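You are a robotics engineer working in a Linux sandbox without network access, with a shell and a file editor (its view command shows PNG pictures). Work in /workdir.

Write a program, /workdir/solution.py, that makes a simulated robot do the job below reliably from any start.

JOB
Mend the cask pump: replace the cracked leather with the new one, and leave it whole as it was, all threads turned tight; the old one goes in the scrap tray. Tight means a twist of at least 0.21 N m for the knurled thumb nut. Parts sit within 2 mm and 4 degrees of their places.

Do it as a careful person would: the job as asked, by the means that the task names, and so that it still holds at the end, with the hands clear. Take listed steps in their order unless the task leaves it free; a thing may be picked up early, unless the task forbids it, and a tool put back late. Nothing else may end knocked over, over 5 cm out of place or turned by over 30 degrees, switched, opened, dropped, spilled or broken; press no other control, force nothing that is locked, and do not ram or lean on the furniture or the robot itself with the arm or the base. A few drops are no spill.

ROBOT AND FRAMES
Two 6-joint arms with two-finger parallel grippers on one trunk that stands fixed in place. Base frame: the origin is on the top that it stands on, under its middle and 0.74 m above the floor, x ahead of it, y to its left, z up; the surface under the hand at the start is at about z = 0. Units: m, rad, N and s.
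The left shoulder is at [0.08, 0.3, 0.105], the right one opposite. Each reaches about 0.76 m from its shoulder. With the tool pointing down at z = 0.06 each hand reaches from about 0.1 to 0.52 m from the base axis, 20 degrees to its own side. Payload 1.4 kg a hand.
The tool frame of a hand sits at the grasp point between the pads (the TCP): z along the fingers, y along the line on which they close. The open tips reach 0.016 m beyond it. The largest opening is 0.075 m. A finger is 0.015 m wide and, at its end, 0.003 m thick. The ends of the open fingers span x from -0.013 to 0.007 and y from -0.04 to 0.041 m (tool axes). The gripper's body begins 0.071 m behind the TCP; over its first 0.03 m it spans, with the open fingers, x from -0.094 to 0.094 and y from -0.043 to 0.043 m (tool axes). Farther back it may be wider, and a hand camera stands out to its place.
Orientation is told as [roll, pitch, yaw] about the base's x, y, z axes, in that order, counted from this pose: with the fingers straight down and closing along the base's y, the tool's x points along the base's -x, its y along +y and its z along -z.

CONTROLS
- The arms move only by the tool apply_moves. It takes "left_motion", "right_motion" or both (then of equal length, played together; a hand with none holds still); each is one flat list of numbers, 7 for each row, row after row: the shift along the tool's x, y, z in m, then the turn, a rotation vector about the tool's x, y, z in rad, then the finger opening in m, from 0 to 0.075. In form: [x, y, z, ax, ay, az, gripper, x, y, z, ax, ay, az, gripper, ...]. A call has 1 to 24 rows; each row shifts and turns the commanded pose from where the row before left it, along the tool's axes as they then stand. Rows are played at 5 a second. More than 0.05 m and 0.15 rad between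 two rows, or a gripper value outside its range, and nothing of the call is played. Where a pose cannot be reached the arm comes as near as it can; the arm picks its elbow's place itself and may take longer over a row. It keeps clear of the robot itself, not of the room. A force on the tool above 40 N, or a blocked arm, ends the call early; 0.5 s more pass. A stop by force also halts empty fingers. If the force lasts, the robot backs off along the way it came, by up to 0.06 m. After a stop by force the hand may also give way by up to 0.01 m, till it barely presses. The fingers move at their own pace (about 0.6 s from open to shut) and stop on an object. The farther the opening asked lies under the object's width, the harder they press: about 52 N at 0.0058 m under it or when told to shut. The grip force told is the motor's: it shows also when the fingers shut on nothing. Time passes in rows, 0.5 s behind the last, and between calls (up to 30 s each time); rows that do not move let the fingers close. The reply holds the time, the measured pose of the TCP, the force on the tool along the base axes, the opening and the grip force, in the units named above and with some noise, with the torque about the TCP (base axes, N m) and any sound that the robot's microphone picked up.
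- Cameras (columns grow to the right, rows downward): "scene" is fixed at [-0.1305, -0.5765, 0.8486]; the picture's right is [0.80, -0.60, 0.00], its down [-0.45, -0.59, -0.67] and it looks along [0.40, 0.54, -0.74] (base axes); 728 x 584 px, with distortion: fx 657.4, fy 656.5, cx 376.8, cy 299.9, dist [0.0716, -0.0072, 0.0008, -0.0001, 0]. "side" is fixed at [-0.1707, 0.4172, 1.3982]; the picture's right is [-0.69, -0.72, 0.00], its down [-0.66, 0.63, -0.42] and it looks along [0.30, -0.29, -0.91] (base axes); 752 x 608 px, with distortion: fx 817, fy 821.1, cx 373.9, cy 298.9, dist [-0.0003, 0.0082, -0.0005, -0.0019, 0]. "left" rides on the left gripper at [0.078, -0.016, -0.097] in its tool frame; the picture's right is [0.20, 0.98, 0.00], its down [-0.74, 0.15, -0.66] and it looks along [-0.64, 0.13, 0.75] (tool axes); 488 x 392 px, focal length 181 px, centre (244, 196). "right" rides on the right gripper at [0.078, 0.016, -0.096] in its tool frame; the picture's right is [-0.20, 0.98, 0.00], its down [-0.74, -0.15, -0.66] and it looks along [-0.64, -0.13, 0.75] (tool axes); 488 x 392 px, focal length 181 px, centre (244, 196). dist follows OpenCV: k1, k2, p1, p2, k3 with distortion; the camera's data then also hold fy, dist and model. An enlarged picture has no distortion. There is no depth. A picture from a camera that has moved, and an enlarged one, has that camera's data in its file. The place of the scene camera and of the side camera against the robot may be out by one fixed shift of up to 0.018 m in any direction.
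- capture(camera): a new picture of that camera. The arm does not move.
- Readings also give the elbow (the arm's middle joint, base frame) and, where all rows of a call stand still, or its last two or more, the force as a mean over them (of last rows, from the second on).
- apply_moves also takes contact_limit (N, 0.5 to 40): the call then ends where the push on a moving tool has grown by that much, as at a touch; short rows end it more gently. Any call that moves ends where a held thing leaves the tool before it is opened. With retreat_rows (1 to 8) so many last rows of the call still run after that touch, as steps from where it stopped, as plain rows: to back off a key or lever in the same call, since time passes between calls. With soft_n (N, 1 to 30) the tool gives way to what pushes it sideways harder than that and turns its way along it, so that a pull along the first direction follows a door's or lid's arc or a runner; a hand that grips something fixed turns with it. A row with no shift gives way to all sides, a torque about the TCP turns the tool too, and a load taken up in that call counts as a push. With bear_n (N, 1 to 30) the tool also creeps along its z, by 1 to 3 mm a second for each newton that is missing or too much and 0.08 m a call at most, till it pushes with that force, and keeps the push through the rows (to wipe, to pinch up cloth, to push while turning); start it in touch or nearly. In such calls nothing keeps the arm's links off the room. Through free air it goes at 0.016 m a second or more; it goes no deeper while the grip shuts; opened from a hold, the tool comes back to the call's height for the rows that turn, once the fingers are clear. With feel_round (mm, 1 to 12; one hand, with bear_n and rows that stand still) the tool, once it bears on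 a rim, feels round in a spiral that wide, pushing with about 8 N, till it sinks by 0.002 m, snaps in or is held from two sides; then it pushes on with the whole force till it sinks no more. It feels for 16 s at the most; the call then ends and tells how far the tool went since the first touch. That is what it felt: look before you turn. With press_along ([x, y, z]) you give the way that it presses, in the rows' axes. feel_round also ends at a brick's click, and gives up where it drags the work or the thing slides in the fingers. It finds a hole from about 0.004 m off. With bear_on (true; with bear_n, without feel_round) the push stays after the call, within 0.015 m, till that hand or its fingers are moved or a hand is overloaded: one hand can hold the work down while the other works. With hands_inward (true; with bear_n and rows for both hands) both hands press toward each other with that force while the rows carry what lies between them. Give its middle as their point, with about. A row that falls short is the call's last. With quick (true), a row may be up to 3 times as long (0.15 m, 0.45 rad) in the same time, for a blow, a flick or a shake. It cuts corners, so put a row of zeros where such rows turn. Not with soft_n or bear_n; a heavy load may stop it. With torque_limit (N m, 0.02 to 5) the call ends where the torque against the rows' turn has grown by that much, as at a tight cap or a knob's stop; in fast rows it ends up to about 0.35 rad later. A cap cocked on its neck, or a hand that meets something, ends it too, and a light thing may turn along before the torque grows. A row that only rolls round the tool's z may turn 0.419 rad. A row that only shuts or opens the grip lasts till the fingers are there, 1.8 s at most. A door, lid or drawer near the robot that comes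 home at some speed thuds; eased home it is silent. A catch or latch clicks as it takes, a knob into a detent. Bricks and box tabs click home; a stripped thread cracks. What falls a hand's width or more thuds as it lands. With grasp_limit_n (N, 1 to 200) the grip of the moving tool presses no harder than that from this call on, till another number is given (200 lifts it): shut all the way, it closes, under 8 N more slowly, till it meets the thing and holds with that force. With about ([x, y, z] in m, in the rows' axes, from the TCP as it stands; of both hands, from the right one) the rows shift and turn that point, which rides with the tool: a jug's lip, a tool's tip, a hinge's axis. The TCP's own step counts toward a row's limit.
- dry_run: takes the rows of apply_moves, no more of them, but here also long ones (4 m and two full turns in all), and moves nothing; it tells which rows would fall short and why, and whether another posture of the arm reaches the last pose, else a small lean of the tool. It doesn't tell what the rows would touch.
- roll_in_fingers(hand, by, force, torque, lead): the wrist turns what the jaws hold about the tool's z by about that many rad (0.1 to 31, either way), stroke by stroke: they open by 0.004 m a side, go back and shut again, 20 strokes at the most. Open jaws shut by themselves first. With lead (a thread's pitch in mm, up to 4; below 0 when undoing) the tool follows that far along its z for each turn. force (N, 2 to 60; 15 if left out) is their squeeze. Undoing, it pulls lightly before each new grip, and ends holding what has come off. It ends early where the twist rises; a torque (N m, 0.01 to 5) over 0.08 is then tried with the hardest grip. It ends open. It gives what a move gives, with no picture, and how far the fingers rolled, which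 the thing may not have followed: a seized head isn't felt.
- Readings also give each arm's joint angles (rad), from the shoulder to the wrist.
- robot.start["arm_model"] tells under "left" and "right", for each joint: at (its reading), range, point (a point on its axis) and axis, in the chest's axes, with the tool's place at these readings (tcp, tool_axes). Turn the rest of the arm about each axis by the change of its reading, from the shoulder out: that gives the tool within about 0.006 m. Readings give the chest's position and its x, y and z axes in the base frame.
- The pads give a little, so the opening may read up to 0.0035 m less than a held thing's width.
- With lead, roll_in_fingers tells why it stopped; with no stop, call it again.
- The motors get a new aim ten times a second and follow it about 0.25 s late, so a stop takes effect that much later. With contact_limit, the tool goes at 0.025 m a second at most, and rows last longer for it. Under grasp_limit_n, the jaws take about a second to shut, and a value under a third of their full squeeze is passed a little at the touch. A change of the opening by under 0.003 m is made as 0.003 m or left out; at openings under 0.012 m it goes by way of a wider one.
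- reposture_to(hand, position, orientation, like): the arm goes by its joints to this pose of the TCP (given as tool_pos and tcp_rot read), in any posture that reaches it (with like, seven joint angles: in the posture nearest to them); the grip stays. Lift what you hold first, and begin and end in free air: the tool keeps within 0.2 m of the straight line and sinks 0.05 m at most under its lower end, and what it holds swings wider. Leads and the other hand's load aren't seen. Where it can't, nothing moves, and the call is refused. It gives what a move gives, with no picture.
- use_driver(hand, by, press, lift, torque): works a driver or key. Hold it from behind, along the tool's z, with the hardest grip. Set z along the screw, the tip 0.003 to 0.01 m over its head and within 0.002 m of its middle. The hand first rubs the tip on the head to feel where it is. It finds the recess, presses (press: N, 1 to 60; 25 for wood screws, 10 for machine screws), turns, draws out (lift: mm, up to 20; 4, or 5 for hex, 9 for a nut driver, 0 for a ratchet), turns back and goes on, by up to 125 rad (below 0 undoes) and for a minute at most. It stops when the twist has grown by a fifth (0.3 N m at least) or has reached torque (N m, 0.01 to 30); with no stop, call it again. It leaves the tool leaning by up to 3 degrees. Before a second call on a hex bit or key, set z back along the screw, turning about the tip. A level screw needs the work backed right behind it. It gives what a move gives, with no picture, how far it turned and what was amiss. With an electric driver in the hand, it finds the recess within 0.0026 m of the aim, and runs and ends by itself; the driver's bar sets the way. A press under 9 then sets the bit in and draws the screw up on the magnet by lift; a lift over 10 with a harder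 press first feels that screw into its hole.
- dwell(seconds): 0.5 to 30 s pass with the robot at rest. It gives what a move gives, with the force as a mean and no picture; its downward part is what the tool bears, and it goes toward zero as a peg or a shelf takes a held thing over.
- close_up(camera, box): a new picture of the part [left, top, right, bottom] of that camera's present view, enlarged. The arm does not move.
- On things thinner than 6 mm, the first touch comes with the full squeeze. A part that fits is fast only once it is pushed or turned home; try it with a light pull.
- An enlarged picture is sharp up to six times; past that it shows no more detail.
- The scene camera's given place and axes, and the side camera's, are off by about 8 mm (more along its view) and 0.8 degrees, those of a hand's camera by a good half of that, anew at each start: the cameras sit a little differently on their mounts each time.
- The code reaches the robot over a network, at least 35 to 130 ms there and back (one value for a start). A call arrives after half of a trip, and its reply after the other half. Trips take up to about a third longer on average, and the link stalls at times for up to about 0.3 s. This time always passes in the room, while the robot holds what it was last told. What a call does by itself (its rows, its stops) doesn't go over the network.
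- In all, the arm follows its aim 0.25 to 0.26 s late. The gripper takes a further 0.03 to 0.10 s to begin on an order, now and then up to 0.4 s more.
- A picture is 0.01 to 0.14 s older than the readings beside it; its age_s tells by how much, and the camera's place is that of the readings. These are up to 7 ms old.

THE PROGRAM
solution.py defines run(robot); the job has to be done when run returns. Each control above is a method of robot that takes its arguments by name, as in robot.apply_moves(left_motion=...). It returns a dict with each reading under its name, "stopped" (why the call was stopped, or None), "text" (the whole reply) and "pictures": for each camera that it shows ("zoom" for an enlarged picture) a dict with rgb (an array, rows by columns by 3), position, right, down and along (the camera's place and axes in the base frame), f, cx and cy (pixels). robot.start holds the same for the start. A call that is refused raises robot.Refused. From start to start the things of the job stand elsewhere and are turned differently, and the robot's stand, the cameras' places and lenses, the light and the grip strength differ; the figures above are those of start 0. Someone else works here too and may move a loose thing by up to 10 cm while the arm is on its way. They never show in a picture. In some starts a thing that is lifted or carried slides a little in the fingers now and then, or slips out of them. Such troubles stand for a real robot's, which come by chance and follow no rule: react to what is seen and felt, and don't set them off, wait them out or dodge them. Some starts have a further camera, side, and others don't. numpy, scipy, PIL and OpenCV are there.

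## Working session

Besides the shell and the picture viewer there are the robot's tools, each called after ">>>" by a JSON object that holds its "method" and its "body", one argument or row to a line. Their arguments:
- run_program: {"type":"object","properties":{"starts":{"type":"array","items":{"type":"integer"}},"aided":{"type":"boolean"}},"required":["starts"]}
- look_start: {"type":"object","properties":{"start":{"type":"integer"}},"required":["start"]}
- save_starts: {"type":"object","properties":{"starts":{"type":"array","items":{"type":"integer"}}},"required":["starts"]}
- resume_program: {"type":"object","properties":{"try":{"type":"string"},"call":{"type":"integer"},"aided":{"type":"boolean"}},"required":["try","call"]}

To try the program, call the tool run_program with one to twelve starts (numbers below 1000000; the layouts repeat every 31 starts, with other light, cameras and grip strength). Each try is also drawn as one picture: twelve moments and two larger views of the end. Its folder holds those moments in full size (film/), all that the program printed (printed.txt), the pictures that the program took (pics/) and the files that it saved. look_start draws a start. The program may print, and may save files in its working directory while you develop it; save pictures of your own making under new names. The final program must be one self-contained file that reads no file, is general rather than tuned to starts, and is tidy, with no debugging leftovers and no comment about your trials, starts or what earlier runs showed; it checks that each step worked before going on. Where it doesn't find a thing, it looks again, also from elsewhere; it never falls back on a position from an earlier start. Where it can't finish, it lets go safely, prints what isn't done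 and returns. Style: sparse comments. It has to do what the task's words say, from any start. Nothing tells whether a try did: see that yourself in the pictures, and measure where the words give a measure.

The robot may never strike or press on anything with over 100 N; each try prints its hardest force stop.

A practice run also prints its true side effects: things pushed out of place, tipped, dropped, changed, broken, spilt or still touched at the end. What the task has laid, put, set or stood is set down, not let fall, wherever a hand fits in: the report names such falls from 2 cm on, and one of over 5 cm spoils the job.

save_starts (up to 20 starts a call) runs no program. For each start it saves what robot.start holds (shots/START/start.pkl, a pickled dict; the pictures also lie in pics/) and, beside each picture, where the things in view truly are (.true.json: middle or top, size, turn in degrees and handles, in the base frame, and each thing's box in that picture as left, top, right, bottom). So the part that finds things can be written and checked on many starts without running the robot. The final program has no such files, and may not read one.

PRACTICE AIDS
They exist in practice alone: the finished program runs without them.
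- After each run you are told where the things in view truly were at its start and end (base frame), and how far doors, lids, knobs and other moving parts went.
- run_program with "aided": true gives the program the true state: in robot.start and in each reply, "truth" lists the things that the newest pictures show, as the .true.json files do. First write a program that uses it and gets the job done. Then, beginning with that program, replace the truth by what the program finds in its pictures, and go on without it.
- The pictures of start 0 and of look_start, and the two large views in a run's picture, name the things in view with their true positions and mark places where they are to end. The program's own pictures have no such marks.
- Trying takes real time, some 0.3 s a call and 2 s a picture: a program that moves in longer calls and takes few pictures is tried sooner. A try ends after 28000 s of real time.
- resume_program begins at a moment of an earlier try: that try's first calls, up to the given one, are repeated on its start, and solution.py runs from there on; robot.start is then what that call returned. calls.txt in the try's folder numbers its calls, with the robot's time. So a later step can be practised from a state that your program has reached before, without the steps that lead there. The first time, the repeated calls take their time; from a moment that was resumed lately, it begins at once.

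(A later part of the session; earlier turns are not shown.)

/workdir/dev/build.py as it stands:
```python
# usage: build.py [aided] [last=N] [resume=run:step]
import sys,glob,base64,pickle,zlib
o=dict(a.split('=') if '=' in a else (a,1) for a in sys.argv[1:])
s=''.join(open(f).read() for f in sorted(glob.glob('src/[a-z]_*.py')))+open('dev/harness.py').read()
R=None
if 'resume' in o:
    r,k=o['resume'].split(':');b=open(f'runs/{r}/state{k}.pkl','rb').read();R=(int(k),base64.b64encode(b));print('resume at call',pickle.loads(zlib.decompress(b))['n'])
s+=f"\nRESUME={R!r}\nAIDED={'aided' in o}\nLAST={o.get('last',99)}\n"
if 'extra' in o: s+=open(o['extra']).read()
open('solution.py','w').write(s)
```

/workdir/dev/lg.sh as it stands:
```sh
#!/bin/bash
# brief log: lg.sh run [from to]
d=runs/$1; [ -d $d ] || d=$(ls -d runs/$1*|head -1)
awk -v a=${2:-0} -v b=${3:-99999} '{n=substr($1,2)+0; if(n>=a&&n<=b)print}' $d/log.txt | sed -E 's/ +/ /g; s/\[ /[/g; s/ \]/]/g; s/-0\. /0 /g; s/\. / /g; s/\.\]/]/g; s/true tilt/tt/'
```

```bash
cd /workdir && export OMP_NUM_THREADS=1 OPENBLAS_NUM_THREADS=1 && cat dev/t20.py | head -80; time timeout 570 python dev/t20.py plain 0 2>&1 | tail -40 | cut -c1-200
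```

```text
# kinematic dry run of the whole job on true layouts; args: mode seed layouts...
exec(open('dev/lib.py').read())
import traceback
from multiprocessing import Pool
cv2.setNumThreads(1)
MODE,SEED=sys.argv[1],int(sys.argv[2])
def one(s):
    global log,log_trouble,print
    r=Fake(s);r.Refused=KeyError;j=Job(r);O=shift(*-r.C);out=[];rng=np.random.default_rng(s+100*SEED);t0=time.time();worst=[(1,'')]
    def log(*a):
        if a[0] in(('take','strokes') if MODE=='plain' else ('take',) if MODE=='move' else ('turn up',)): out.append(' '.join(str(x) for x in a if not isinstance(x,np.ndarray)).replace(' leather','').replace('left','L').replace('right','R').replace('take ',''))
    def log_trouble(e):
        out.append(f'!!{e} {traceback.extract_tb(e.__traceback__)[-1].name}')
        if 'free way' in str(e):
            L=list(traceback.walk_tb(e.__traceback__))[-1][0].f_locals
            out.append(str([(np.round(q,2).tolist(),round(x*1000+3)) for q,x in L['ends']])+'/'.join(f.name for f in traceback.extract_tb(e.__traceback__)));raise e
    for a in j.arms+j.cameras: a.origin=O
    def at(n,d=90): t=r.tr[n];return O@shift(*t['centre'][:2])@spin((t['yaw']+d)*DEG)
    j.mast.T=O;j.base.T=np.eye(4);j.barrel.T=j.barrel.homes[0];j.leaflet.T=at('leaflet')@nudge(rng.normal(size=6)*[.01,.01,0,0,0,.04]-[.008,0,0,0,0,0]);j.tray.T=at('scrap tray');j.new.T=at('new leather')
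    for n,T in zip(j.nuts,STUDS): n.T=T
    for a in j.arms:
        a.error[6:12]=rng.normal(size=6)*[.005,.005,.005,.04,.04,.04];a.q=a.aim=REST-a.error[6:12]
        def follow(path,rest=1,a=a,**k):
            names=[f.name for f in traceback.extract_stack()]
            if not a.held: a.width=a.grip
            if 'travel' not in names:
                near=min(j.known(j.base,j.tray),key=lambda t:norm(gap(t.pose(),a.tool())[:3])-.6*t.size*(t is j.barrel))
                for q in path: worst[0]=min(worst[0],(round(j.room(a,q,ignore=a.held or near)*1000,1),'/'.join(names[-4:-1])+' '+(a.held or near).name+' vs '+min(j.known(a.held or near),key=lambda t:distance(np.vstack(a.balls(q)),t.solids,t.pose(),.1)-.02*(t in(j.leaflet,j.mast))).name))
            elif a.held and MODE=='drop' and a.held is VICTIM and not DONE:
                DONE.append(1);t=a.held;a.q=a.aim=path[len(path)//2]-a.error[6:12];t.give(None)
                while True:
                    ang=rng.choice([90,180] if t in j.nuts else [91] if t is j.barrel else [180]);T=t.touching(shift(*(t.T[:2,3]+rng.normal(size=2)*.06))@spin(rng.uniform(0,7))@pose(rot([0,ang*DEG,0])))
                    if clear(t,T): break
                t.T=T;out.append(f'DROP {ang} {T[:2,3]*1000}');a.width=0;raise Lost(t,'slipped')
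            a.q=a.aim=path[-1]-a.error[6:12];return True
        def set_grip(w,a=a,**k): a.grip=w;a.width=w+.012*('grip' in [f.name for f in traceback.extract_stack()][-2])
        a.follow,a.set_grip,a.bear,a.allows=follow,set_grip,lambda l:None,lambda p:True
        a.settle=lambda T,*x,a=a,**k:a.move(T)*0
    def clear(t,T):
        P=np.c_[apply(T,t.points),np.zeros(len(t.points))]
        return all(distance(P,o.solids,o.pose(),.1)>.002 for o in j.known(t)) and j.floor(T[:3,3],t)==0 and norm(T[:3,3]-j.foot_near(T[:3,3]))>.12
    DONE=[];VICTIM=j.nuts[rng.integers(2)] if len(sys.argv)<4 or sys.argv[3].isdigit() else getattr(j,sys.argv[3])
    j.look=lambda *a,**k:True
    def find(t):
        if not t.over_pump(): j.stand_back()
        if not j.face(t.middle(),.17+t.size): out.append('noface')
    j.find=find
    for th in j.threads:
        def unscrew(th=th): th.grip(th.low);th.turn(th.high-th.low);th.grip(th.low);th.heights=[THREAD]*9;th.turn(th.high-th.low);th.comes_off();j.lift(th.nut)
        def run_down(th=th): th.plan();th.set_on();th.turn(th.low-th.high);th.heights=[0]*9;th.grip(th.high);th.idle=[0];th.leave()
        def tighten(th=th): th.grip(th.high);th.leave();return True
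        th.unscrew,th.run_down,th.tighten=unscrew,run_down,tighten
    def print(m):
        if out[-1:] and 'no hand' in out[-1] and 'no hand' in m: raise Trouble
    try:
        for step in (j.take_off_nuts,j.take_off_barrel,j.scrap_old_leather,j.seat_new_leather,j.refit_barrel,j.put_on_nuts,j.tighten_nuts,j.stand_back):
            if MODE=='move':
                for t in {'seat_new_leather':[j.new],'refit_barrel':[j.barrel],'put_on_nuts':j.nuts}.get(step.__name__,[]):
                    for _ in range(99):
                        T=shift(*rot(UP*rng.uniform(0,7))[0]*rng.uniform(.04,.1))@t.T@spin(rng.normal()*.4)
                        if clear(t,T): t.T=T;break
            j.persist(step)
        res='ok'
    except Trouble as e: res='FAIL'
    del print
    return f'{s} {res} {time.time()-t0:.0f}s {worst[0][0]} {worst[0][1]} | '+'; '.join(dict.fromkeys(out))
with Pool() as p:
    for o in p.imap(one,[int(a) for a in sys.argv[3:] if a.isdigit()] or range(31)): print(o,flush=True)
0 ok 14s 0.5 put/lower/move new leather vs pump's foot | strokes L 45 -115 -45 13.4; strokes R 45 40 110 10.4; barrel L 1.0 -60 65; cracked R 0.48 45 40; new R 0.68 126 40; barrel L 0.63 -59 65; nut L
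1 ok 16s -0.3 put/lower/move new leather vs pump's foot | strokes L 45 -90 -40 7.0; strokes R 45 40 115 10.5; barrel L 0.99 -30 45; cracked L 0.62 -30 40; new L 0.48 -151 30; barrel L 0.9 12 45; nut L
2 ok 16s 0.5 put/lower/move new leather vs pump's foot | strokes L 45 -95 -40 8.4; strokes R 45 40 115 11.5; barrel R 0.97 60 65; cracked L 0.48 -30 40; new L 0.66 -148 40; barrel R 0.76 58 65; nut L 
3 ok 19s 0.5 put/lower/move new leather vs pump's foot | strokes L 41 -95 -50 6.8; strokes R 45 40 130 13.8; barrel R 0.98 60 65; cracked L 0.66 -30 40; new L 0.61 -148 40; barrel R 0.66 110 65; nut L
4 ok 15s 0.5 put/lower/move new leather vs pump's foot | strokes L 45 -100 -45 10.3; strokes R 45 45 120 13.1; barrel R 0.99 60 55; cracked R 0.68 60 40; new L 0.64 99 40; barrel R 1.0 62 55; nut L 0.
5 ok 15s 0.5 put/lower/move new leather vs pump's foot | strokes L 45 -100 -40 9.1; strokes R 45 40 115 11.1; barrel L 0.99 -30 45; cracked L 0.48 -30 40; new L 0.69 163 40; barrel L 0.92 -27 45; nut 
6 ok 16s 0.5 put/lower/move new leather vs pump's foot | strokes L 45 -100 -40 8.9; strokes R 45 40 125 13.0; barrel R 0.98 60 65; cracked R 0.58 60 40; new L 0.6 -126 40; barrel R 1.0 59 65; nut L 0.
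7 ok 21s 0.5 put/lower/move new leather vs pump's foot | strokes L 45 -95 -40 8.4; strokes R 45 40 115 11.5; barrel L 0.99 -30 45; cracked L 0.48 -30 40; new R 0.48 -10 40; barrel L 0.94 -21 45; nut L
8 ok 16s 0.5 put/lower/move new leather vs pump's foot | strokes L 45 -110 -45 12.3; strokes R 45 45 110 12.0; barrel R 0.99 45 55; cracked R 0.69 45 40; new L 0.6 43 40; barrel R 0.99 42 55; nut L 0.
9 ok 13s -0.3 put/lower/move new leather vs pump's foot | strokes L 45 -95 -40 8.2; strokes R 45 40 115 11.5; barrel L 0.99 -30 45; cracked L 0.48 -30 40; new L 0.54 -14 30; barrel L 0.92 -28 45; nut 
10 ok 26s 0.5 put/lower/move new leather vs pump's foot | strokes L 45 -95 -45 9.7; strokes R 45 45 110 12.5; barrel L 0.97 -45 65; cracked R 0.68 60 40; new L 0.51 160 40; barrel R 0.67 14 65; nut L 
11 ok 16s 0.5 put/lower/move new leather vs pump's foot | strokes L 45 -90 -40 7.7; strokes R 45 40 115 11.5; barrel L 0.99 -30 45; cracked L 0.48 -30 40; new L 0.41 92 40; barrel L 0.93 -21 45; nut L
12 ok 13s 0.5 put/lower/move new leather vs pump's foot | strokes L 41 -90 -50 5.6; strokes R 45 40 135 14.5; barrel R 0.96 60 65; cracked L 0.66 -30 40; new L 0.57 -99 40; barrel R 0.62 110 65; nut L
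13 ok 17s 0.5 put/lower/move new leather vs pump's foot | strokes L 45 -100 -45 10.5; strokes R 45 45 110 12.4; barrel L 0.97 -45 65; cracked R 0.68 60 40; new L 0.69 -147 40; barrel L 0.95 -57 45; nu
14 ok 15s 0.5 put/lower/move new leather vs pump's foot | strokes L 45 -85 -40 6.9; strokes R 45 40 115 10.4; barrel L 0.99 -30 65; cracked L 0.62 -30 40; new L 0.66 -158 40; barrel L 0.94 -41 65; nut
15 ok 18s 0.5 put/lower/move new leather vs pump's foot | strokes L 45 -105 -45 11.1; strokes R 45 45 115 12.7; barrel L 0.95 -45 55; cracked R 0.68 60 40; new L 0.55 -98 40; barrel L 0.95 -46 55; nut
16 ok 17s 0.5 put/lower/move new leather vs pump's foot | strokes L 45 -85 -40 6.9; strokes R 45 40 115 10.4; barrel L 0.99 -30 65; cracked L 0.63 -30 40; new L 0.44 122 40; barrel L 0.95 -41 65; nut 
17 ok 17s 0.5 put/lower/move new leather vs pump's foot | strokes L 45 -95 -40 8.4; strokes R 45 40 115 11.5; barrel L 0.99 -30 45; cracked L 0.48 -30 40; new L 0.69 9 40; barrel L 0.94 -21 45; nut L 
18 ok 16s -0.3 put/lower/move new leather vs pump's foot | strokes L 45 -95 -45 9.2; strokes R 45 40 115 11.5; barrel L 0.99 -30 45; cracked L 0.47 -30 40; new L 0.49 -96 30; barrel L 0.93 -21 45; nut
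19 ok 15s 0.5 put/lower/move new leather vs pump's foot | strokes L 45 -115 -45 12.7; strokes R 45 45 100 10.6; barrel R 1.0 45 45; cracked R 0.7 45 40; new L 0.68 87 40; barrel R 1.0 45 55; nut L 0.1
20 ok 14s 0.5 put/lower/move new leather vs pump's foot | strokes L 45 -110 -45 12.1; strokes R 45 45 105 11.6; barrel L 0.97 -45 55; cracked R 0.69 45 40; new R 0.68 -171 40; barrel L 0.9 -45 55; nut
21 ok 15s 0.5 put/lower/move new leather vs pump's foot | strokes L 45 -100 -40 8.5; strokes R 45 40 115 11.5; barrel L 0.99 -30 45; cracked L 0.48 -30 40; new L 0.59 133 40; barrel L 0.94 -21 45; nut
22 ok 12s 0.5 put/lower/move new leather vs pump's foot | strokes L 45 -110 -45 12.5; strokes R 45 45 100 10.0; barrel R 1.0 45 45; cracked R 0.7 45 40; new R 0.39 16 40; barrel R 1.0 45 55; nut L 0.1
23 ok 12s 0.5 put/lower/move new leather vs pump's foot | strokes L 45 -115 -45 12.7; strokes R 45 45 100 10.1; barrel R 1.0 45 45; cracked R 0.7 45 40; new R 0.69 -87 40; barrel R 1.0 45 55; nut L 0.
24 ok 14s 0.5 put/lower/move new leather vs pump's foot | strokes L 45 -105 -40 10.0; strokes R 45 45 115 12.7; barrel R 0.99 60 55; cracked R 0.68 60 40; new R 0.41 49 40; barrel R 1.0 62 55; nut L 0
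25 ok 17s 0.5 put/lower/move new leather vs pump's foot | strokes L 37 -110 -75 5.1; strokes R 45 45 135 15.9; barrel L 0.95 -60 55; cracked L 0.64 -60 40; new R 0.69 -95 40; barrel L 0.94 -41 65; nut
26 ok 16s 0.5 put/lower/move new leather vs pump's foot | strokes L 45 -105 -45 11.1; strokes R 45 45 120 13.6; barrel R 1.0 60 55; cracked R 0.58 60 40; new R 0.68 110 40; barrel R 0.9 67 55; nut L 0
27 ok 14s 0.5 put/lower/move new leather vs pump's foot | strokes L 45 -105 -40 10.0; strokes R 45 45 110 12.2; barrel R 0.99 60 55; cracked R 0.68 60 40; new R 0.63 -113 40; barrel R 1.0 62 55; nut L
28 ok 16s 0.5 put/lower/move new leather vs pump's foot | strokes L 45 -85 -40 6.9; strokes R 45 40 115 10.4; barrel L 0.99 -30 65; cracked L 0.62 -30 40; new L 0.61 -98 40; barrel L 0.94 -41 65; nut 
29 ok 14s 0.5 put/lower/move new leather vs pump's foot | strokes L 45 -115 -45 13.6; strokes R 45 40 110 10.3; barrel L 0.97 -60 65; cracked R 0.48 45 30; new R 0.64 177 40; barrel L 0.62 -59 65; nut
30 ok 14s 0.5 put/lower/move new leather vs pump's foot | strokes L 45 -110 -40 10.7; strokes R 45 45 115 12.7; barrel L 1.0 -45 45; cracked R 0.68 60 40; new L 0.59 113 40; barrel L 0.9 -51 45; nut L
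real	4m8.675s
user	8m6.325s
sys	0m0.604s
```

```bash
cd /workdir && python dev/build.py && rm -rf dev/src_043 && cp -r src dev/src_043 && cat dev/harness.py | head -120 && cat dev/sl.sh
```

```text
import pickle,base64,time,zlib,traceback
np.set_printoptions(precision=1,suppress=True,linewidth=190)
class Spy:
    def __init__(s,r): s.r=r;s.n=0;s.truth={};s.start=r.start;s.Refused=r.Refused;s.t=0
    def __getattr__(s,k):
        def f(**kw):
            s.n+=1;o=getattr(s.r,k)(**kw);s.t=o.get('t',s.t)
            if k in('capture','close_up'): s.truth=o.get('truth',[])
            else:
                x=[l for l in o['text'].split('\n') if not l.startswith(('left','right','chest','t:','stop'))]
                if x and k=='apply_moves': log('TEXT',x)
            return o
        return f
LOGF=[]
def log(*a):
    if not LOGF: LOGF.append(open('log.txt','w'))
    print(f'[{SPY.n} {SPY.t:.0f}s]',*a,file=LOGF[0],flush=True)
def vs_truth(t,P):
    if not SPY.truth or JOB.C is None or P is None or JOB.base.T is None: return ''
    V=np.vstack([x.points for x in t.solids]);c=apply(P,(V.min(0)+V.max(0))/2)
    tr=[x for x in SPY.truth if t.name in x['name'] and 'centre' in x]
    if not tr: return ''
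    x=min(tr,key=lambda x:norm(x['centre']-JOB.C-c));return f" err{(c+JOB.C-x['centre'])*1000} true tilt {x['tilt']}"
def overlay(name,line,hits,flip=True):
    im=cv2.resize(line.picture.rgb[...,::-1],None,fx=1.5,fy=1.5)
    for uv,h in zip(line.uv,hits): cv2.circle(im,tuple(((uv+.5)*1.5).astype(int).tolist()),1,(0,255,0) if h else (0,0,255),-1)
    cv2.imwrite(f'{name}{SPY.n:04d}.jpg',im[::-1,::-1] if im.shape[1]<800 else im,[cv2.IMWRITE_JPEG_QUALITY,80])
def log_look(arm,fit,doubts,seen):
    s=''
    for k,t in enumerate(doubts):
        P=inv(fit.scene[0][1])@fit.scene[k+1][1]
        s+=f' | {t.name} q{fit.quality(k+1):.2f}/{(fit.line.thing==k+1).sum()} d{fit.x[18+6*k:24+6*k]*1000} at{P[:3,3]*1000} lean {lean(P)/DEG:.1f}'+vs_truth(t,P)
    log('look',arm.name[0],'OK' if seen else 'FAIL',f'q{fit.quality():.2f}/{(fit.line.thing==0).sum()}',gap(arm.tool(),arm.tool(arm.error+fit.x[:18]))[:3]*1000,s)
    if not seen or 'sight' not in [f.name for f in traceback.extract_stack()] or SPY.n%10==0: overlay('fit',fit.line,fit.hits)
def log_match(picture,camera,thing,best):
    q,T=best
    if T is None: return log('match',thing.name,'none')
    log('match',thing.name,'from',camera[:3,3]*1000,f'q{q:.2f} at',T[:3,3]*1000,f'lean {lean(T)/DEG:.0f} yaw {heading(T[:3,0])/DEG:.0f}',vs_truth(thing,T))
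    l=Outline(picture,[(thing.solids,inv(camera)@T),*JOB.scene(camera,thing)],1);o,g=l.measure(2);overlay('match',l,(abs(o)<1.3)&(g>.2))
def log_leaflet(j):
    T=inv(j.mast.T)@j.leaflet.T;log('leaflet',round(j.votes.max(),2),T[:2,3]*1000,round(heading(T[:3,0])/DEG),[(t["centre"], t["yaw"] + 90) for t in SPY.start.get("truth", []) if t["name"] == "leaflet"])
def log_trouble(e): log('TROUBLE',e,[f'{f.name}:{f.lineno}' for f in traceback.extract_tb(e.__traceback__)])
def state(job):
    T=[(t.T,t.hand and t.hand.name,t.width) for t in job.things]
    A=[{k:v for k,v in vars(a).items() if k not in('robot','chain','wide','reply','partner','held','before')}|dict(before=a.before and dict(rgb=cv2.imencode('.png',a.before.rgb)[1],f=a.before.f,cx=a.before.centre[0]+.5,cy=a.before.centre[1]+.5,right=a.before.told[:3,0],down=a.before.told[:3,1],along=a.before.told[:3,2],position=a.before.told[:3,3])) for a in job.arms+job.cameras]
    H=[{**{k:v for k,v in vars(t).items() if k not in('job','nut','arm')},'arm':t.arm and t.arm.name} for t in job.threads]
    S={k:v for k,v in SPY.start.items() if k!='pictures'};S['pictures']={k:{**v,'rgb':np.zeros_like(v['rgb'])} for k,v in SPY.start['pictures'].items()}
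    return dict(T=T,A=A,H=H,S=S,n=SPY.n,C=job.C)
def run(robot):
    global SPY,JOB
    SPY=Spy(robot);first=0
    if RESUME:
        first,st=RESUME[0],pickle.loads(zlib.decompress(base64.b64decode(RESUME[1])));SPY.start=st['S'];SPY.n=st['n']
        JOB=job=Job(SPY);job.C=st['C'];arms={a.name:a for a in job.arms}
        for a,d in zip(job.arms+job.cameras,st['A']): vars(a).update(d)
        for a in job.cameras: a.before=Picture({**a.before,'rgb':cv2.imdecode(a.before['rgb'],1)})
        for t,d in zip(job.threads,st['H']): vars(t).update(d);t.arm=arms.get(t.arm);t.nut.errand=any_way_round(t.stud),[t.arm],[t.tilt]
        for t,(T,h,w) in zip(job.things,st['T']): t.T,t.hand,t.width,t.parked=T,arms.get(h),w,T is not None and T[2,3]<.003
    else:
        JOB=job=Job(SPY);job.C=None
        for t in SPY.start.get('truth',[]):
            if t['name']=='pump barrel': job.C=(np.array(t['centre'])+[.018,0,0])*[1,1,0]
    try:
        for k,step in enumerate(job.steps()):
            if k<first: continue
            if k>LAST: break
            log('STEP',k,step.__name__,f'cpu {time.process_time():.0f}');k or job.look_round();job.persist(step)
            open(f'state{k+1}.pkl','wb').write(zlib.compress(pickle.dumps(state(job))))
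        log('ALL DONE');print('ALL DONE')
    except Exception as e:
        log_trouble(e);print('GAVE UP',repr(e));job.give_up()
_follow=Arm.follow
def spy_follow(s,path,rest=1,push=0.0,**o):
    q0=s.q.copy();r=_follow(s,path,rest,push,**o)
    if r and rest:
        with open('lags.txt','a') as f: print(repr((SPY.n,s.name,[x.name for x in traceback.extract_stack()[-4:-1]],s.payload,s.rows_played,*[np.round(v,5).tolist() for v in (q0,s.q,s.aim,path[-1]-s.error[6:12],path[max(-3,-len(path))]-s.error[6:12],*s.drag(s.q,push))])),file=f)
    return r
Arm.follow=spy_follow
#!/bin/bash
# short log
dev/lg.sh "$@" | grep -v "match.*none" | awk '!($3=="match" && $0~/ q0\.[0-4]/)' | sed -E 's/^\[([0-9]+) [0-9]+s\]/\1/; s/ from \[[^]]*\]//; s/ d\[[^]]*\]//; s/(q[0-9.]+\/[0-9]+) \[[^]]*\] \|/\1/; s/.persist:[0-9]+., //; s/:[0-9]{3,4}//g; s/'"'"'//g' | cut -c1-${W:-150} | uniq
```

>>> {"method": "run_program", "body": {
  "starts": [25,57,7,21,29,59,85,41,24,27,28,43],
  "aided": true
}}

```text
start 25: the program ran to its end; ended at 2644 s after 1908 calls; force stops 0; side effects: none; picture: runs/043_start25/film.png
truly, at the start (base frame, m): new leather middle [0.322, 0.061, 0.01], turned 65.0 degrees; pump barrel middle [0.189, 0.1, 0.151], turned -90.0 degrees; knurled thumb nut middle [0.207, 0.164, 0.089], turned -90.0 degrees; knurled thumb nut middle [0.207, 0.036, 0.089], turned -90.0 degrees; scrap top [0.167, -0.17, 0.004], turned -90.0 degrees; leaflet middle [0.398, 0.472, 0.133], turned -104.0 degrees; scrap tray middle [0.167, -0.17, 0.011], turned -90.0 degrees
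truly, at the end (base frame, m): new leather middle [0.207, 0.099, 0.08], turned 82.0 degrees; pump barrel middle [0.189, 0.101, 0.151], turned -90.0 degrees; knurled thumb nut middle [0.207, 0.164, 0.088], turned -104.0 degrees; knurled thumb nut middle [0.207, 0.036, 0.088], turned -130.0 degrees; cracked leather middle [0.165, -0.171, 0.014], turned -105.0 degrees; scrap top [0.168, -0.172, 0.004], turned -90.0 degrees; leaflet middle [0.398, 0.472, 0.133], turned -104.0 degrees; scrap tray middle [0.168, -0.172, 0.011], turned -90.0 degrees
ALL DONE

start 57: the program ran to its end; ended at 2931 s after 2122 calls; force stops 0; side effects: none; picture: runs/043_start57/film.png
truly, at the start (base frame, m): new leather middle [0.144, 0.15, 0.01], turned -110.0 degrees; pump barrel middle [0.239, 0.05, 0.151], turned -90.0 degrees; knurled thumb nut middle [0.257, 0.114, 0.089], turned -90.0 degrees; knurled thumb nut middle [0.257, -0.014, 0.089], turned -90.0 degrees; scrap top [0.217, -0.22, 0.004], turned -90.0 degrees; leaflet middle [0.432, 0.426, 0.133], turned -92.0 degrees; scrap tray middle [0.217, -0.22, 0.011], turned -90.0 degrees
truly, at the end (base frame, m): new leather middle [0.256, 0.05, 0.08], turned -124.0 degrees; pump barrel middle [0.239, 0.051, 0.151], turned -90.0 degrees; knurled thumb nut middle [0.257, 0.114, 0.088], turned -52.0 degrees; knurled thumb nut middle [0.257, -0.014, 0.089], turned 45.0 degrees; cracked leather middle [0.217, -0.216, 0.014], turned -179.0 degrees; scrap top [0.217, -0.22, 0.004], turned -90.0 degrees; leaflet middle [0.432, 0.426, 0.133], turned -92.0 degrees; scrap tray middle [0.217, -0.22, 0.011], turned -90.0 degrees
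Held up: the nut slipped out.
Held up: the nut slipped out.
Held up: a nut doesn't go over its stud.
Held up: a nut doesn't go over its stud.
Held up: the nut slipped out.
ALL DONE

start 7: the program ran to its end; ended at 1504 s after 944 calls; force stops 0; side effects: none; picture: runs/043_start7/film.png
truly, at the start (base frame, m): new leather middle [0.165, 0.164, 0.01], turned -5.0 degrees; pump barrel middle [0.339, 0.1, 0.151], turned -90.0 degrees; knurled thumb nut middle [0.357, 0.164, 0.089], turned -90.0 degrees; knurled thumb nut middle [0.357, 0.036, 0.089], turned -90.0 degrees; scrap top [0.317, -0.17, 0.004], turned -90.0 degrees; scrap tray middle [0.317, -0.17, 0.011], turned -90.0 degrees; leaflet middle [0.558, 0.464, 0.133], turned -83.0 degrees
truly, at the end (base frame, m): new leather middle [0.165, 0.164, 0.01], turned -5.0 degrees; pump barrel middle [0.339, 0.1, 0.151], turned -90.0 degrees; knurled thumb nut middle [0.247, 0.015, 0.009], turned 159.0 degrees; knurled thumb nut middle [0.301, 0.406, 0.013], turned -130.0 degrees; scrap top [0.317, -0.17, 0.004], turned -90.0 degrees; scrap tray middle [0.317, -0.17, 0.011], turned -90.0 degrees; leaflet middle [0.558, 0.464, 0.133], turned -83.0 degrees
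Held up: the nut slipped out.
Held up: the nut isn't where it should be.
Held up: the nut isn't where it should be.
Held up: the nut isn't where it should be.
Held up: the nut isn't where it should be.
Held up: the nut isn't where it should be.
Held up: the nut isn't where it should be.
Held up: the nut isn't where it should be.
Held up: the nut isn't where it should be.
Held up: the nut isn't where it should be.
Held up: the nut isn't where it should be.
Held up: the nut isn't where it should be.
GAVE UP Lost("the nut isn't where it should be")

start 21: the program ran to its end; ended at 2647 s after 1875 calls; force stops 0; side effects: none; picture: runs/043_start21/film.png
truly, at the start (base frame, m): new leather middle [0.237, 0.208, 0.01], turned 167.0 degrees; pump barrel middle [0.339, 0.1, 0.151], turned -90.0 degrees; knurled thumb nut middle [0.357, 0.164, 0.089], turned -90.0 degrees; knurled thumb nut middle [0.357, 0.036, 0.089], turned -90.0 degrees; scrap top [0.317, -0.17, 0.004], turned -90.0 degrees; scrap tray middle [0.317, -0.17, 0.011], turned -90.0 degrees; leaflet middle [0.627, 0.291, 0.133], turned -87.0 degrees
truly, at the end (base frame, m): new leather middle [0.357, 0.1, 0.08], turned 135.0 degrees; pump barrel middle [0.339, 0.1, 0.151], turned -89.0 degrees; knurled thumb nut middle [0.357, 0.164, 0.088], turned -155.0 degrees; knurled thumb nut middle [0.357, 0.036, 0.088], turned -147.0 degrees; cracked leather middle [0.316, -0.167, 0.014], turned -119.0 degrees; scrap top [0.317, -0.171, 0.004], turned -90.0 degrees; scrap tray middle [0.317, -0.171, 0.011], turned -90.0 degrees; leaflet middle [0.627, 0.291, 0.133], turned -87.0 degrees
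ALL DONE

start 29: the program ran to its end; ended at 2915 s after 2178 calls; force stops 0; side effects: none; picture: runs/043_start29/film.png
truly, at the start (base frame, m): new leather middle [0.216, 0.163, 0.01], turned 168.0 degrees; pump barrel middle [0.239, -0.05, 0.151], turned -90.0 degrees; knurled thumb nut middle [0.257, 0.014, 0.089], turned -90.0 degrees; knurled thumb nut middle [0.257, -0.114, 0.089], turned -90.0 degrees; scrap top [0.217, -0.32, 0.004], turned -90.0 degrees; leaflet middle [0.491, 0.329, 0.133], turned -84.0 degrees; scrap tray middle [0.217, -0.32, 0.011], turned -90.0 degrees
truly, at the end (base frame, m): new leather middle [0.256, -0.05, 0.08], turned 168.0 degrees; pump barrel middle [0.239, -0.05, 0.151], turned -89.0 degrees; knurled thumb nut middle [0.257, 0.014, 0.088], turned -159.0 degrees; knurled thumb nut middle [0.257, -0.114, 0.088], turned -37.0 degrees; cracked leather middle [0.217, -0.315, 0.014], turned 165.0 degrees; scrap top [0.217, -0.32, 0.004], turned -90.0 degrees; scrap tray middle [0.217, -0.32, 0.011], turned -90.0 degrees; leaflet middle [0.491, 0.329, 0.133], turned -84.0 degrees
Held up: there is no free way for the right arm.
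Held up: the nut slipped out.
Held up: the left arm was stopped on its way.
Held up: the nut slipped out.
Held up: the nut slipped out.
Held up: the nut slipped out.
Held up: the nut slipped out.
Held up: a nut doesn't go over its stud.
ALL DONE

start 59: the program ran to its end; ended at 2600 s after 1979 calls; force stops 0; side effects: none; picture: runs/043_start59/film.png
truly, at the start (base frame, m): new leather middle [0.276, 0.331, 0.01], turned 68.0 degrees; pump barrel middle [0.339, 0.15, 0.151], turned -90.0 degrees; knurled thumb nut middle [0.357, 0.214, 0.089], turned -90.0 degrees; knurled thumb nut middle [0.357, 0.086, 0.089], turned -90.0 degrees; scrap top [0.317, -0.12, 0.004], turned -90.0 degrees; scrap tray middle [0.317, -0.12, 0.011], turned -90.0 degrees; leaflet middle [0.603, 0.416, 0.133], turned -98.0 degrees
truly, at the end (base frame, m): new leather middle [0.356, 0.151, 0.08], turned -66.0 degrees; pump barrel middle [0.338, 0.15, 0.151], turned -90.0 degrees; knurled thumb nut middle [0.357, 0.214, 0.088], turned 125.0 degrees; knurled thumb nut middle [0.357, 0.086, 0.088], turned -156.0 degrees; cracked leather middle [0.32, -0.122, 0.014], turned -119.0 degrees; scrap top [0.318, -0.122, 0.004], turned -90.0 degrees; scrap tray middle [0.318, -0.122, 0.011], turned -90.0 degrees; leaflet middle [0.603, 0.416, 0.133], turned -98.0 degrees
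Held up: the barrel slipped out.
Held up: the new leather doesn't lie flat in its seat.
ALL DONE

start 85: the program ran to its end; ended at 2264 s after 1596 calls; force stops 0; side effects: none; picture: runs/043_start85/film.png
truly, at the start (base frame, m): new leather middle [0.142, 0.058, 0.01], turned 72.0 degrees; pump barrel middle [0.289, -0.05, 0.151], turned -90.0 degrees; knurled thumb nut middle [0.307, 0.014, 0.089], turned -90.0 degrees; knurled thumb nut middle [0.307, -0.114, 0.089], turned -90.0 degrees; scrap top [0.267, -0.32, 0.004], turned -90.0 degrees; scrap tray middle [0.267, -0.32, 0.011], turned -90.0 degrees; leaflet middle [0.517, 0.219, 0.133], turned -71.0 degrees
truly, at the end (base frame, m): new leather middle [0.306, -0.051, 0.08], turned 46.0 degrees; pump barrel middle [0.288, -0.051, 0.151], turned -90.0 degrees; knurled thumb nut middle [0.307, 0.014, 0.088], turned 131.0 degrees; knurled thumb nut middle [0.307, -0.114, 0.088], turned 148.0 degrees; cracked leather middle [0.268, -0.32, 0.014], turned -90.0 degrees; scrap top [0.267, -0.32, 0.004], turned -90.0 degrees; scrap tray middle [0.267, -0.32, 0.011], turned -90.0 degrees; leaflet middle [0.517, 0.219, 0.133], turned -71.0 degrees
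ALL DONE

start 41: the program ran to its end; ended at 2199 s after 1567 calls; force stops 0; side effects: none; picture: runs/043_start41/film.png
truly, at the start (base frame, m): new leather middle [0.273, 0.221, 0.01], turned 125.0 degrees; pump barrel middle [0.289, 0.05, 0.151], turned -90.0 degrees; knurled thumb nut middle [0.307, 0.114, 0.089], turned -90.0 degrees; knurled thumb nut middle [0.307, -0.014, 0.089], turned -90.0 degrees; scrap top [0.267, -0.22, 0.004], turned -90.0 degrees; scrap tray middle [0.267, -0.22, 0.011], turned -90.0 degrees; leaflet middle [0.48, 0.394, 0.133], turned -105.0 degrees
truly, at the end (base frame, m): new leather middle [0.307, 0.05, 0.08], turned 49.0 degrees; pump barrel middle [0.289, 0.05, 0.151], turned -90.0 degrees; knurled thumb nut middle [0.307, 0.114, 0.088], turned -74.0 degrees; knurled thumb nut middle [0.307, -0.014, 0.088], turned -121.0 degrees; cracked leather middle [0.267, -0.22, 0.014], turned 171.0 degrees; scrap top [0.267, -0.22, 0.004], turned -90.0 degrees; scrap tray middle [0.267, -0.22, 0.011], turned -90.0 degrees; leaflet middle [0.48, 0.394, 0.133], turned -105.0 degrees
Held up: the new leather doesn't lie flat in its seat.
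ALL DONE

start 24: the program ran to its end; ended at 2463 s after 1785 calls; force stops 0; side effects: none; picture: runs/043_start24/film.png
truly, at the start (base frame, m): new leather middle [0.179, 0.23, 0.01], turned -79.0 degrees; pump barrel middle [0.289, 0.05, 0.151], turned -90.0 degrees; knurled thumb nut middle [0.307, 0.114, 0.089], turned -90.0 degrees; knurled thumb nut middle [0.307, -0.014, 0.089], turned -90.0 degrees; scrap top [0.267, -0.22, 0.004], turned -90.0 degrees; leaflet middle [0.556, 0.235, 0.133], turned -102.0 degrees; scrap tray middle [0.267, -0.22, 0.011], turned -90.0 degrees
truly, at the end (base frame, m): pump barrel middle [0.289, 0.05, 0.151], turned -89.0 degrees; knurled thumb nut middle [0.307, 0.114, 0.088], turned -156.0 degrees; knurled thumb nut middle [0.307, -0.014, 0.088], turned -88.0 degrees; cracked leather middle [0.266, -0.218, 0.014], turned 165.0 degrees; scrap top [0.267, -0.22, 0.004], turned -90.0 degrees; scrap tray middle [0.267, -0.22, 0.011], turned -90.0 degrees; leaflet middle [0.556, 0.235, 0.133], turned -102.0 degrees
Held up: the nut slipped out.
Held up: the nut slipped out.
Held up: a nut doesn't go over its stud.
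ALL DONE

start 27: the program ran to its end; ended at 2433 s after 1670 calls; force stops 0; side effects: none; picture: runs/043_start27/film.png
truly, at the start (base frame, m): new leather middle [0.178, 0.176, 0.01], turned 98.0 degrees; pump barrel middle [0.289, 0.05, 0.151], turned -90.0 degrees; knurled thumb nut middle [0.307, 0.114, 0.089], turned -90.0 degrees; knurled thumb nut middle [0.307, -0.014, 0.089], turned -90.0 degrees; scrap top [0.267, -0.22, 0.004], turned -90.0 degrees; leaflet middle [0.543, 0.264, 0.133], turned -110.0 degrees; scrap tray middle [0.267, -0.22, 0.011], turned -90.0 degrees
truly, at the end (base frame, m): new leather middle [0.307, 0.049, 0.08], turned 84.0 degrees; pump barrel middle [0.288, 0.051, 0.151], turned -90.0 degrees; knurled thumb nut middle [0.307, 0.114, 0.088], turned -96.0 degrees; knurled thumb nut middle [0.307, -0.014, 0.088], turned -124.0 degrees; cracked leather middle [0.268, -0.219, 0.014], turned -178.0 degrees; scrap top [0.267, -0.22, 0.004], turned -90.0 degrees; scrap tray middle [0.267, -0.22, 0.011], turned -90.0 degrees; leaflet middle [0.543, 0.264, 0.133], turned -110.0 degrees
Held up: the barrel isn't between the fingers.
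ALL DONE

start 28: the program ran to its end; ended at 3679 s after 1255 calls; force stops 0; side effects: none; picture: runs/043_start28/film.png
truly, at the start (base frame, m): new leather middle [0.276, 0.331, 0.01], turned 68.0 degrees; pump barrel middle [0.339, 0.15, 0.151], turned -90.0 degrees; knurled thumb nut middle [0.357, 0.214, 0.089], turned -90.0 degrees; knurled thumb nut middle [0.357, 0.086, 0.089], turned -90.0 degrees; scrap top [0.317, -0.12, 0.004], turned -90.0 degrees; scrap tray middle [0.317, -0.12, 0.011], turned -90.0 degrees; leaflet middle [0.603, 0.416, 0.133], turned -98.0 degrees
truly, at the end (base frame, m): new leather middle [0.356, 0.15, 0.08], turned -23.0 degrees; pump barrel middle [0.315, -0.021, 0.037], turned -44.0 degrees; knurled thumb nut middle [0.378, 0.346, 0.009], turned -132.0 degrees; knurled thumb nut middle [0.403, -0.249, 0.009], turned 148.0 degrees; cracked leather middle [0.31, -0.141, 0.014], turned -112.0 degrees; scrap top [0.31, -0.143, 0.004], turned -82.0 degrees; scrap tray middle [0.31, -0.143, 0.011], turned -82.0 degrees; leaflet middle [0.603, 0.416, 0.133], turned -98.0 degrees
Held up: the barrel slipped out.
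Held up: the barrel lies where no hand can take it.
Held up: the barrel lies where no hand can take it.
Held up: the barrel lies where no hand can take it.
Held up: the barrel lies where no hand can take it.
Held up: the barrel lies where no hand can take it.
Held up: the barrel lies where no hand can take it.
Held up: the barrel lies where no hand can take it.
Held up: the barrel lies where no hand can take it.
Held up: the barrel lies where no hand can take it.
Held up: the barrel lies where no hand can take it.
Held up: the barrel lies where no hand can take it.
GAVE UP OutOfReach('the barrel lies where no hand can take it')

start 43: the program ran to its end; ended at 32 s after 26 calls; force stops 0; side effects: none; picture: runs/043_start43/film.png
truly, at the start (base frame, m): new leather middle [0.226, 0.394, 0.01], turned -21.0 degrees; pump barrel middle [0.239, 0.15, 0.151], turned -90.0 degrees; knurled thumb nut middle [0.257, 0.214, 0.089], turned -90.0 degrees; knurled thumb nut middle [0.257, 0.086, 0.089], turned -90.0 degrees; scrap top [0.217, -0.12, 0.004], turned -90.0 degrees; scrap tray middle [0.217, -0.12, 0.011], turned -90.0 degrees; leaflet middle [0.458, 0.548, 0.133], turned -109.0 degrees
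truly, at the end (base frame, m): new leather middle [0.226, 0.394, 0.01], turned -21.0 degrees; pump barrel middle [0.239, 0.15, 0.151], turned -90.0 degrees; knurled thumb nut middle [0.257, 0.214, 0.089], turned -90.0 degrees; knurled thumb nut middle [0.257, 0.086, 0.089], turned -90.0 degrees; scrap top [0.217, -0.12, 0.004], turned -90.0 degrees; scrap tray middle [0.217, -0.12, 0.011], turned -90.0 degrees; leaflet middle [0.458, 0.548, 0.133], turned -109.0 degrees
Held up: the left hand's camera doesn't find the pump.
Held up: the left hand's camera doesn't find the pump.
Held up: the left hand's camera doesn't find the pump.
Held up: the left hand's camera doesn't find the pump.
Held up: the left hand's camera doesn't find the pump.
Held up: the left hand's camera doesn't find the pump.
Held up: the left hand's camera doesn't find the pump.
Held up: the left hand's camera doesn't find the pump.
Held up: the left hand's camera doesn't find the pump.
Held up: the left hand's camera doesn't find the pump.
Held up: the left hand's camera doesn't find the pump.
Held up: the left hand's camera doesn't find the pump.
GAVE UP Trouble("the left hand's camera doesn't find the pump")
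```

```bash
cd /workdir; for s in 57 7 29 59 41 24 27 28 43; do echo "== $s"; grep -E "TROUBLE|STOP" runs/043_start$s/log.txt | sed -E "s/:[0-9]{3,4}//g; s/'//g; s/persist, //" | cut -c1-210 | uniq -f2 | head -10; done; dev/sl.sh 043_start43 | head -20
```

```text
== 57
[869 1172s] STOP left stopped in row 7 (left hand): the held thing left the tool; the commanded pose is now the measured one []
[870 1173s] TROUBLE the nut slipped out [put_on_nuts, run_down, set_on, hover, travel, spy_follow, follow, send, lose]
[916 1251s] STOP right stopped in row 13 (right hand): the held thing left the tool; the commanded pose is now the measured one []
[917 1252s] TROUBLE the nut slipped out [put_on_nuts, run_down, set_on, fetch, shunt, turn_up, put, hover, travel, spy_follow, follow, send, lose]
[1098 1531s] TROUBLE a nut doesnt go over its stud [put_on_nuts, run_down, set_on]
[1525 2115s] STOP right stopped in row 22 (right hand): the held thing left the tool; the commanded pose is now the measured one []
[1526 2115s] TROUBLE the nut slipped out [put_on_nuts, run_down, set_on, hover, travel, spy_follow, follow, send, lose]
== 7
[639 931s] STOP right stopped in row 9 (right hand): the held thing left the tool; the commanded pose is now the measured one []
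[640 932s] TROUBLE the nut slipped out [take_off_nuts, park, put, hover, travel, spy_follow, follow, send, lose]
[694 1030s] TROUBLE the nut isnt where it should be [take_off_nuts, set_aside, shunt, turn_up, put, leave, check_place]
[716 1074s] TROUBLE the nut isnt where it should be [take_off_nuts, set_aside, shunt, turn_up, pick, check, check_place]
[942 1499s] TROUBLE the nut isnt where it should be [run, persist, take_off_nuts, set_aside, shunt, turn_up, pick, check, check_place]
== 29
[749 1037s] TROUBLE there is no free way for the right arm [scrap_old_leather, hover, travel]
[1220 1655s] STOP right stopped in row 10 (right hand): the held thing left the tool; the commanded pose is now the measured one []
[1221 1655s] TROUBLE the nut slipped out [put_on_nuts, run_down, set_on, hover, travel, spy_follow, follow, send, lose]
[1245 1708s] STOP left True ["left hand out of reach, approached as far as the arm can: row 9 (row 9: the arm cant take that pose from this posture; short by 0.008 m and 0.035 rad)"]
[1246 1709s] TROUBLE the left arm was stopped on its way [put_on_nuts, run_down, set_on, fetch, shunt, turn_up, pick, travel]
[1265 1736s] STOP left stopped in row 6 (left hand): the held thing left the tool; the commanded pose is now the measured one []
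[1266 1737s] TROUBLE the nut slipped out [put_on_nuts, run_down, set_on, fetch, shunt, turn_up, put, hover, travel, spy_follow, follow, send, lose]
[1311 1817s] STOP left stopped in row 6 (left hand): the held thing left the tool; the commanded pose is now the measured one []
[1312 1818s] TROUBLE the nut slipped out [put_on_nuts, run_down, set_on, fetch, shunt, turn_up, put, hover, travel, spy_follow, follow, send, lose]
[1525 1989s] STOP left stopped in row 15 (left hand): the held thing left the tool; the commanded pose is now the measured one []
== 59
[805 1086s] STOP left stopped in row 8 (left hand): the held thing left the tool; the commanded pose is now the measured one []
[806 1087s] TROUBLE the barrel slipped out [take_off_barrel, set_aside, shunt, take, lift, move, spy_follow, follow, send, lose]
[910 1203s] TROUBLE the new leather doesnt lie flat in its seat [seat_new_leather]
[1687 2224s] STOP right stopped in row 12 (right hand): the torque grew by the amount asked; the commanded pose is now the measured one []
== 41
[760 1058s] TROUBLE the new leather doesnt lie flat in its seat [seat_new_leather]
== 24
[663 918s] STOP right stopped in row 16 (right hand): the held thing left the tool; the commanded pose is now the measured one []
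[664 918s] TROUBLE the nut slipped out [take_off_nuts, park, put, hover, travel, spy_follow, follow, send, lose]
[964 1328s] STOP left stopped in row 9 (left hand): the held thing left the tool; the commanded pose is now the measured one []
[965 1328s] TROUBLE the nut slipped out [put_on_nuts, run_down, set_on, hover, travel, spy_follow, follow, send, lose]
[1322 1840s] TROUBLE a nut doesnt go over its stud [put_on_nuts, run_down, set_on]
== 27
[810 1160s] TROUBLE the barrel isnt between the fingers [refit_barrel, fetch, take, pick, grip]
== 28
[868 1160s] STOP left stopped in row 11 (left hand): the held thing left the tool; the commanded pose is now the measured one []
[869 1161s] TROUBLE the barrel slipped out [refit_barrel, hover, travel, spy_follow, follow, send, lose]
[908 1418s] TROUBLE the barrel lies where no hand can take it [refit_barrel, set_aside, shunt, swing_up, any_takes]
[1252 3665s] TROUBLE the barrel lies where no hand can take it [run, persist, refit_barrel, set_aside, shunt, swing_up, any_takes]
== 43
[26 32s] TROUBLE the left hands camera doesnt find the pump [survey, calibrate]
[26 32s] TROUBLE the left hands camera doesnt find the pump [run, persist, survey, calibrate]
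0 STEP 0 survey cpu 1
2 mount left 1.0 [-0.5 0.5 1.1 -0.1 0.2 1]
4 mount right 0.89 [4.2 -1.1 8.4 1.3 3 1.9]
6 match pump q0.95 at [239.9 145.1 15.9] lean 1 yaw -1 
8 match pump q0.98 at [244.3 165.8 1.2] lean 1 yaw 0 
12 leaflet 0.89 [451.2 521.6] -24 [([0.458, 0.548, 0.133], -19.0)]
18 leaflet 2.14 [435.3 563] -18 [([0.458, 0.548, 0.133], -19.0)]
20 match pump q0.94 at [240.2 143.2 15.4] lean 1 yaw -1 
22 match pump q0.97 at [244.1 165.8 1.2] lean 1 yaw 1 
22 leaflet 2.14 [435.3 563] -18 [([0.458, 0.548, 0.133], -19.0)]
23 mount left 0.9 [-0.5 0.4 1.2 -0.2 0.3 1.1]
24 mount right 0.99 [4.2 -1.2 8.5 0.9 3.3 1.9]
26 TROUBLE the left hands camera doesnt find the pump [survey, calibrate]
26 TROUBLE the left hands camera doesnt find the pump [run, persist, survey, calibrate]
```

```bash
cd /workdir && for d in runs/03[0-9]_* runs/040_* runs/043_*; do [ -f $d/log.txt ] || continue; n=$(grep -cE "\] (take|turn up|pull [1-9][0-9])" $d/log.txt); s=$(grep -c "left the tool" $d/log.txt); [ $n -gt 3 ] && echo "${d#*_start} ${d:5:3}:$s/$n"; done | sort -n | awk '{a[$1]=a[$1]" "$2} END{for(k in a) print k":"a[k]}' | sort -n; cat dev/t25.py; python dev/t25.py 043 | cut -c1-170 | head -60
```

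```text
0: 030:0/6
1: 040:0/9
2: 036:0/7
3: 030:0/6 035:0/6
4: 040:0/9
5: 036:0/6
6: 036:0/6
7: 040:1/13 043:1/13
8: 030:1/7
9: 040:0/8
10: 036:0/7
11: 040:0/9
12: 036:0/6
14: 040:0/8
15: 035:0/8
17: 040:0/8
18: 040:0/9
19: 036:0/6
20: 036:0/6 037:3/12
21: 040:1/14 043:0/8
23: 040:0/8
24: 043:2/12
25: 030:0/16 043:0/8
26: 036:0/9
27: 043:0/9
28: 043:1/6
29: 036:2/11 040:0/8 043:5/18
41: 043:0/9
57: 043:3/17
59: 043:1/10
85: 043:0/8
import re,glob,numpy as np,sys
for d in sorted(sum((glob.glob('runs/'+a+'*') for a in sys.argv[1:]),[])):
    arm=False;n=0
    try: L=open(d+'/log.txt').readlines()
    except: continue
    out=[]
    for i,l in enumerate(L):
        if ' take ' in l or (' pull ' in l and float(l.split()[3])>4.5): arm=True;k=3 if ' take ' in l else 0;t=l.split()[-2:] if k else '';n+=1;continue
        if 'slipped' in l: out.append(f'SLIP{n}');arm=False
        if 'TROUBLE' in l: arm=False
        if arm and ' look ' in l and '|' in l and 'FAIL' not in l:
            if k: k-=1;continue
            m=re.search(r'\| (\w+).* d\[([^\]]*)\]',l);v=np.array(m[2].split(),float);arm=False
            w=v[:3]+np.cross(v[3:]/1000,[0,0,100 if m[1]=='barrel' else 11])
            if np.linalg.norm(w)>2.2 and m[1]!='tray': out.append(f"{l.split()[0]} {m[1][:3]} {np.round(w,1)} {np.round(v[3:]*.0573)} {t}")
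    if out: print(d[5:],n,out)
043_start24 10 ['SLIP2', 'SLIP8', "[1254 nut [-2.3 -2.2 -0.4] [-0. -0. -0.] ['16', '45']"]
043_start25 8 ["[849 bar [ 2.  -1.8 -1.3] [0. 1. 2.] ['60', '55']", "[963 bar [-0.5 -1.2  2.6] [0. 3. 0.] ['64', '55']"]
043_start27 9 ["[705 bar [-1.3  1.7 -4.2] [ 0. -0. -0.] ['-45', '45']", "[885 nut [ 2.8  2.9 -0.7] [-0.  0.  0.] ['-112', '45']"]
043_start28 18 ['SLIP6']
043_start29 13 ['SLIP9', 'SLIP10', 'SLIP10', 'SLIP11', 'SLIP11']
043_start57 12 ["[714 bar [ 3.4 -3.7 -0.2] [1. 1. 0.] ['60', '55']", "[825 bar [-1.8 -1.8  0.4] [1. 2. 2.] ['63', '55']", 'SLIP7', 'SLIP7', "[1040 nut [-1.2  1.6 -1. ] [-
043_start59 10 ['SLIP3', "[979 bar [-1.4  1.9 -0.4] [ 0. -0.  1.] ['-42', '45']"]
043_start7 2 ['SLIP2']
043_start85 8 ["[654 bar [-1.  -1.4 -4.2] [-0.  0. -0.] ['45', '45']"]
```

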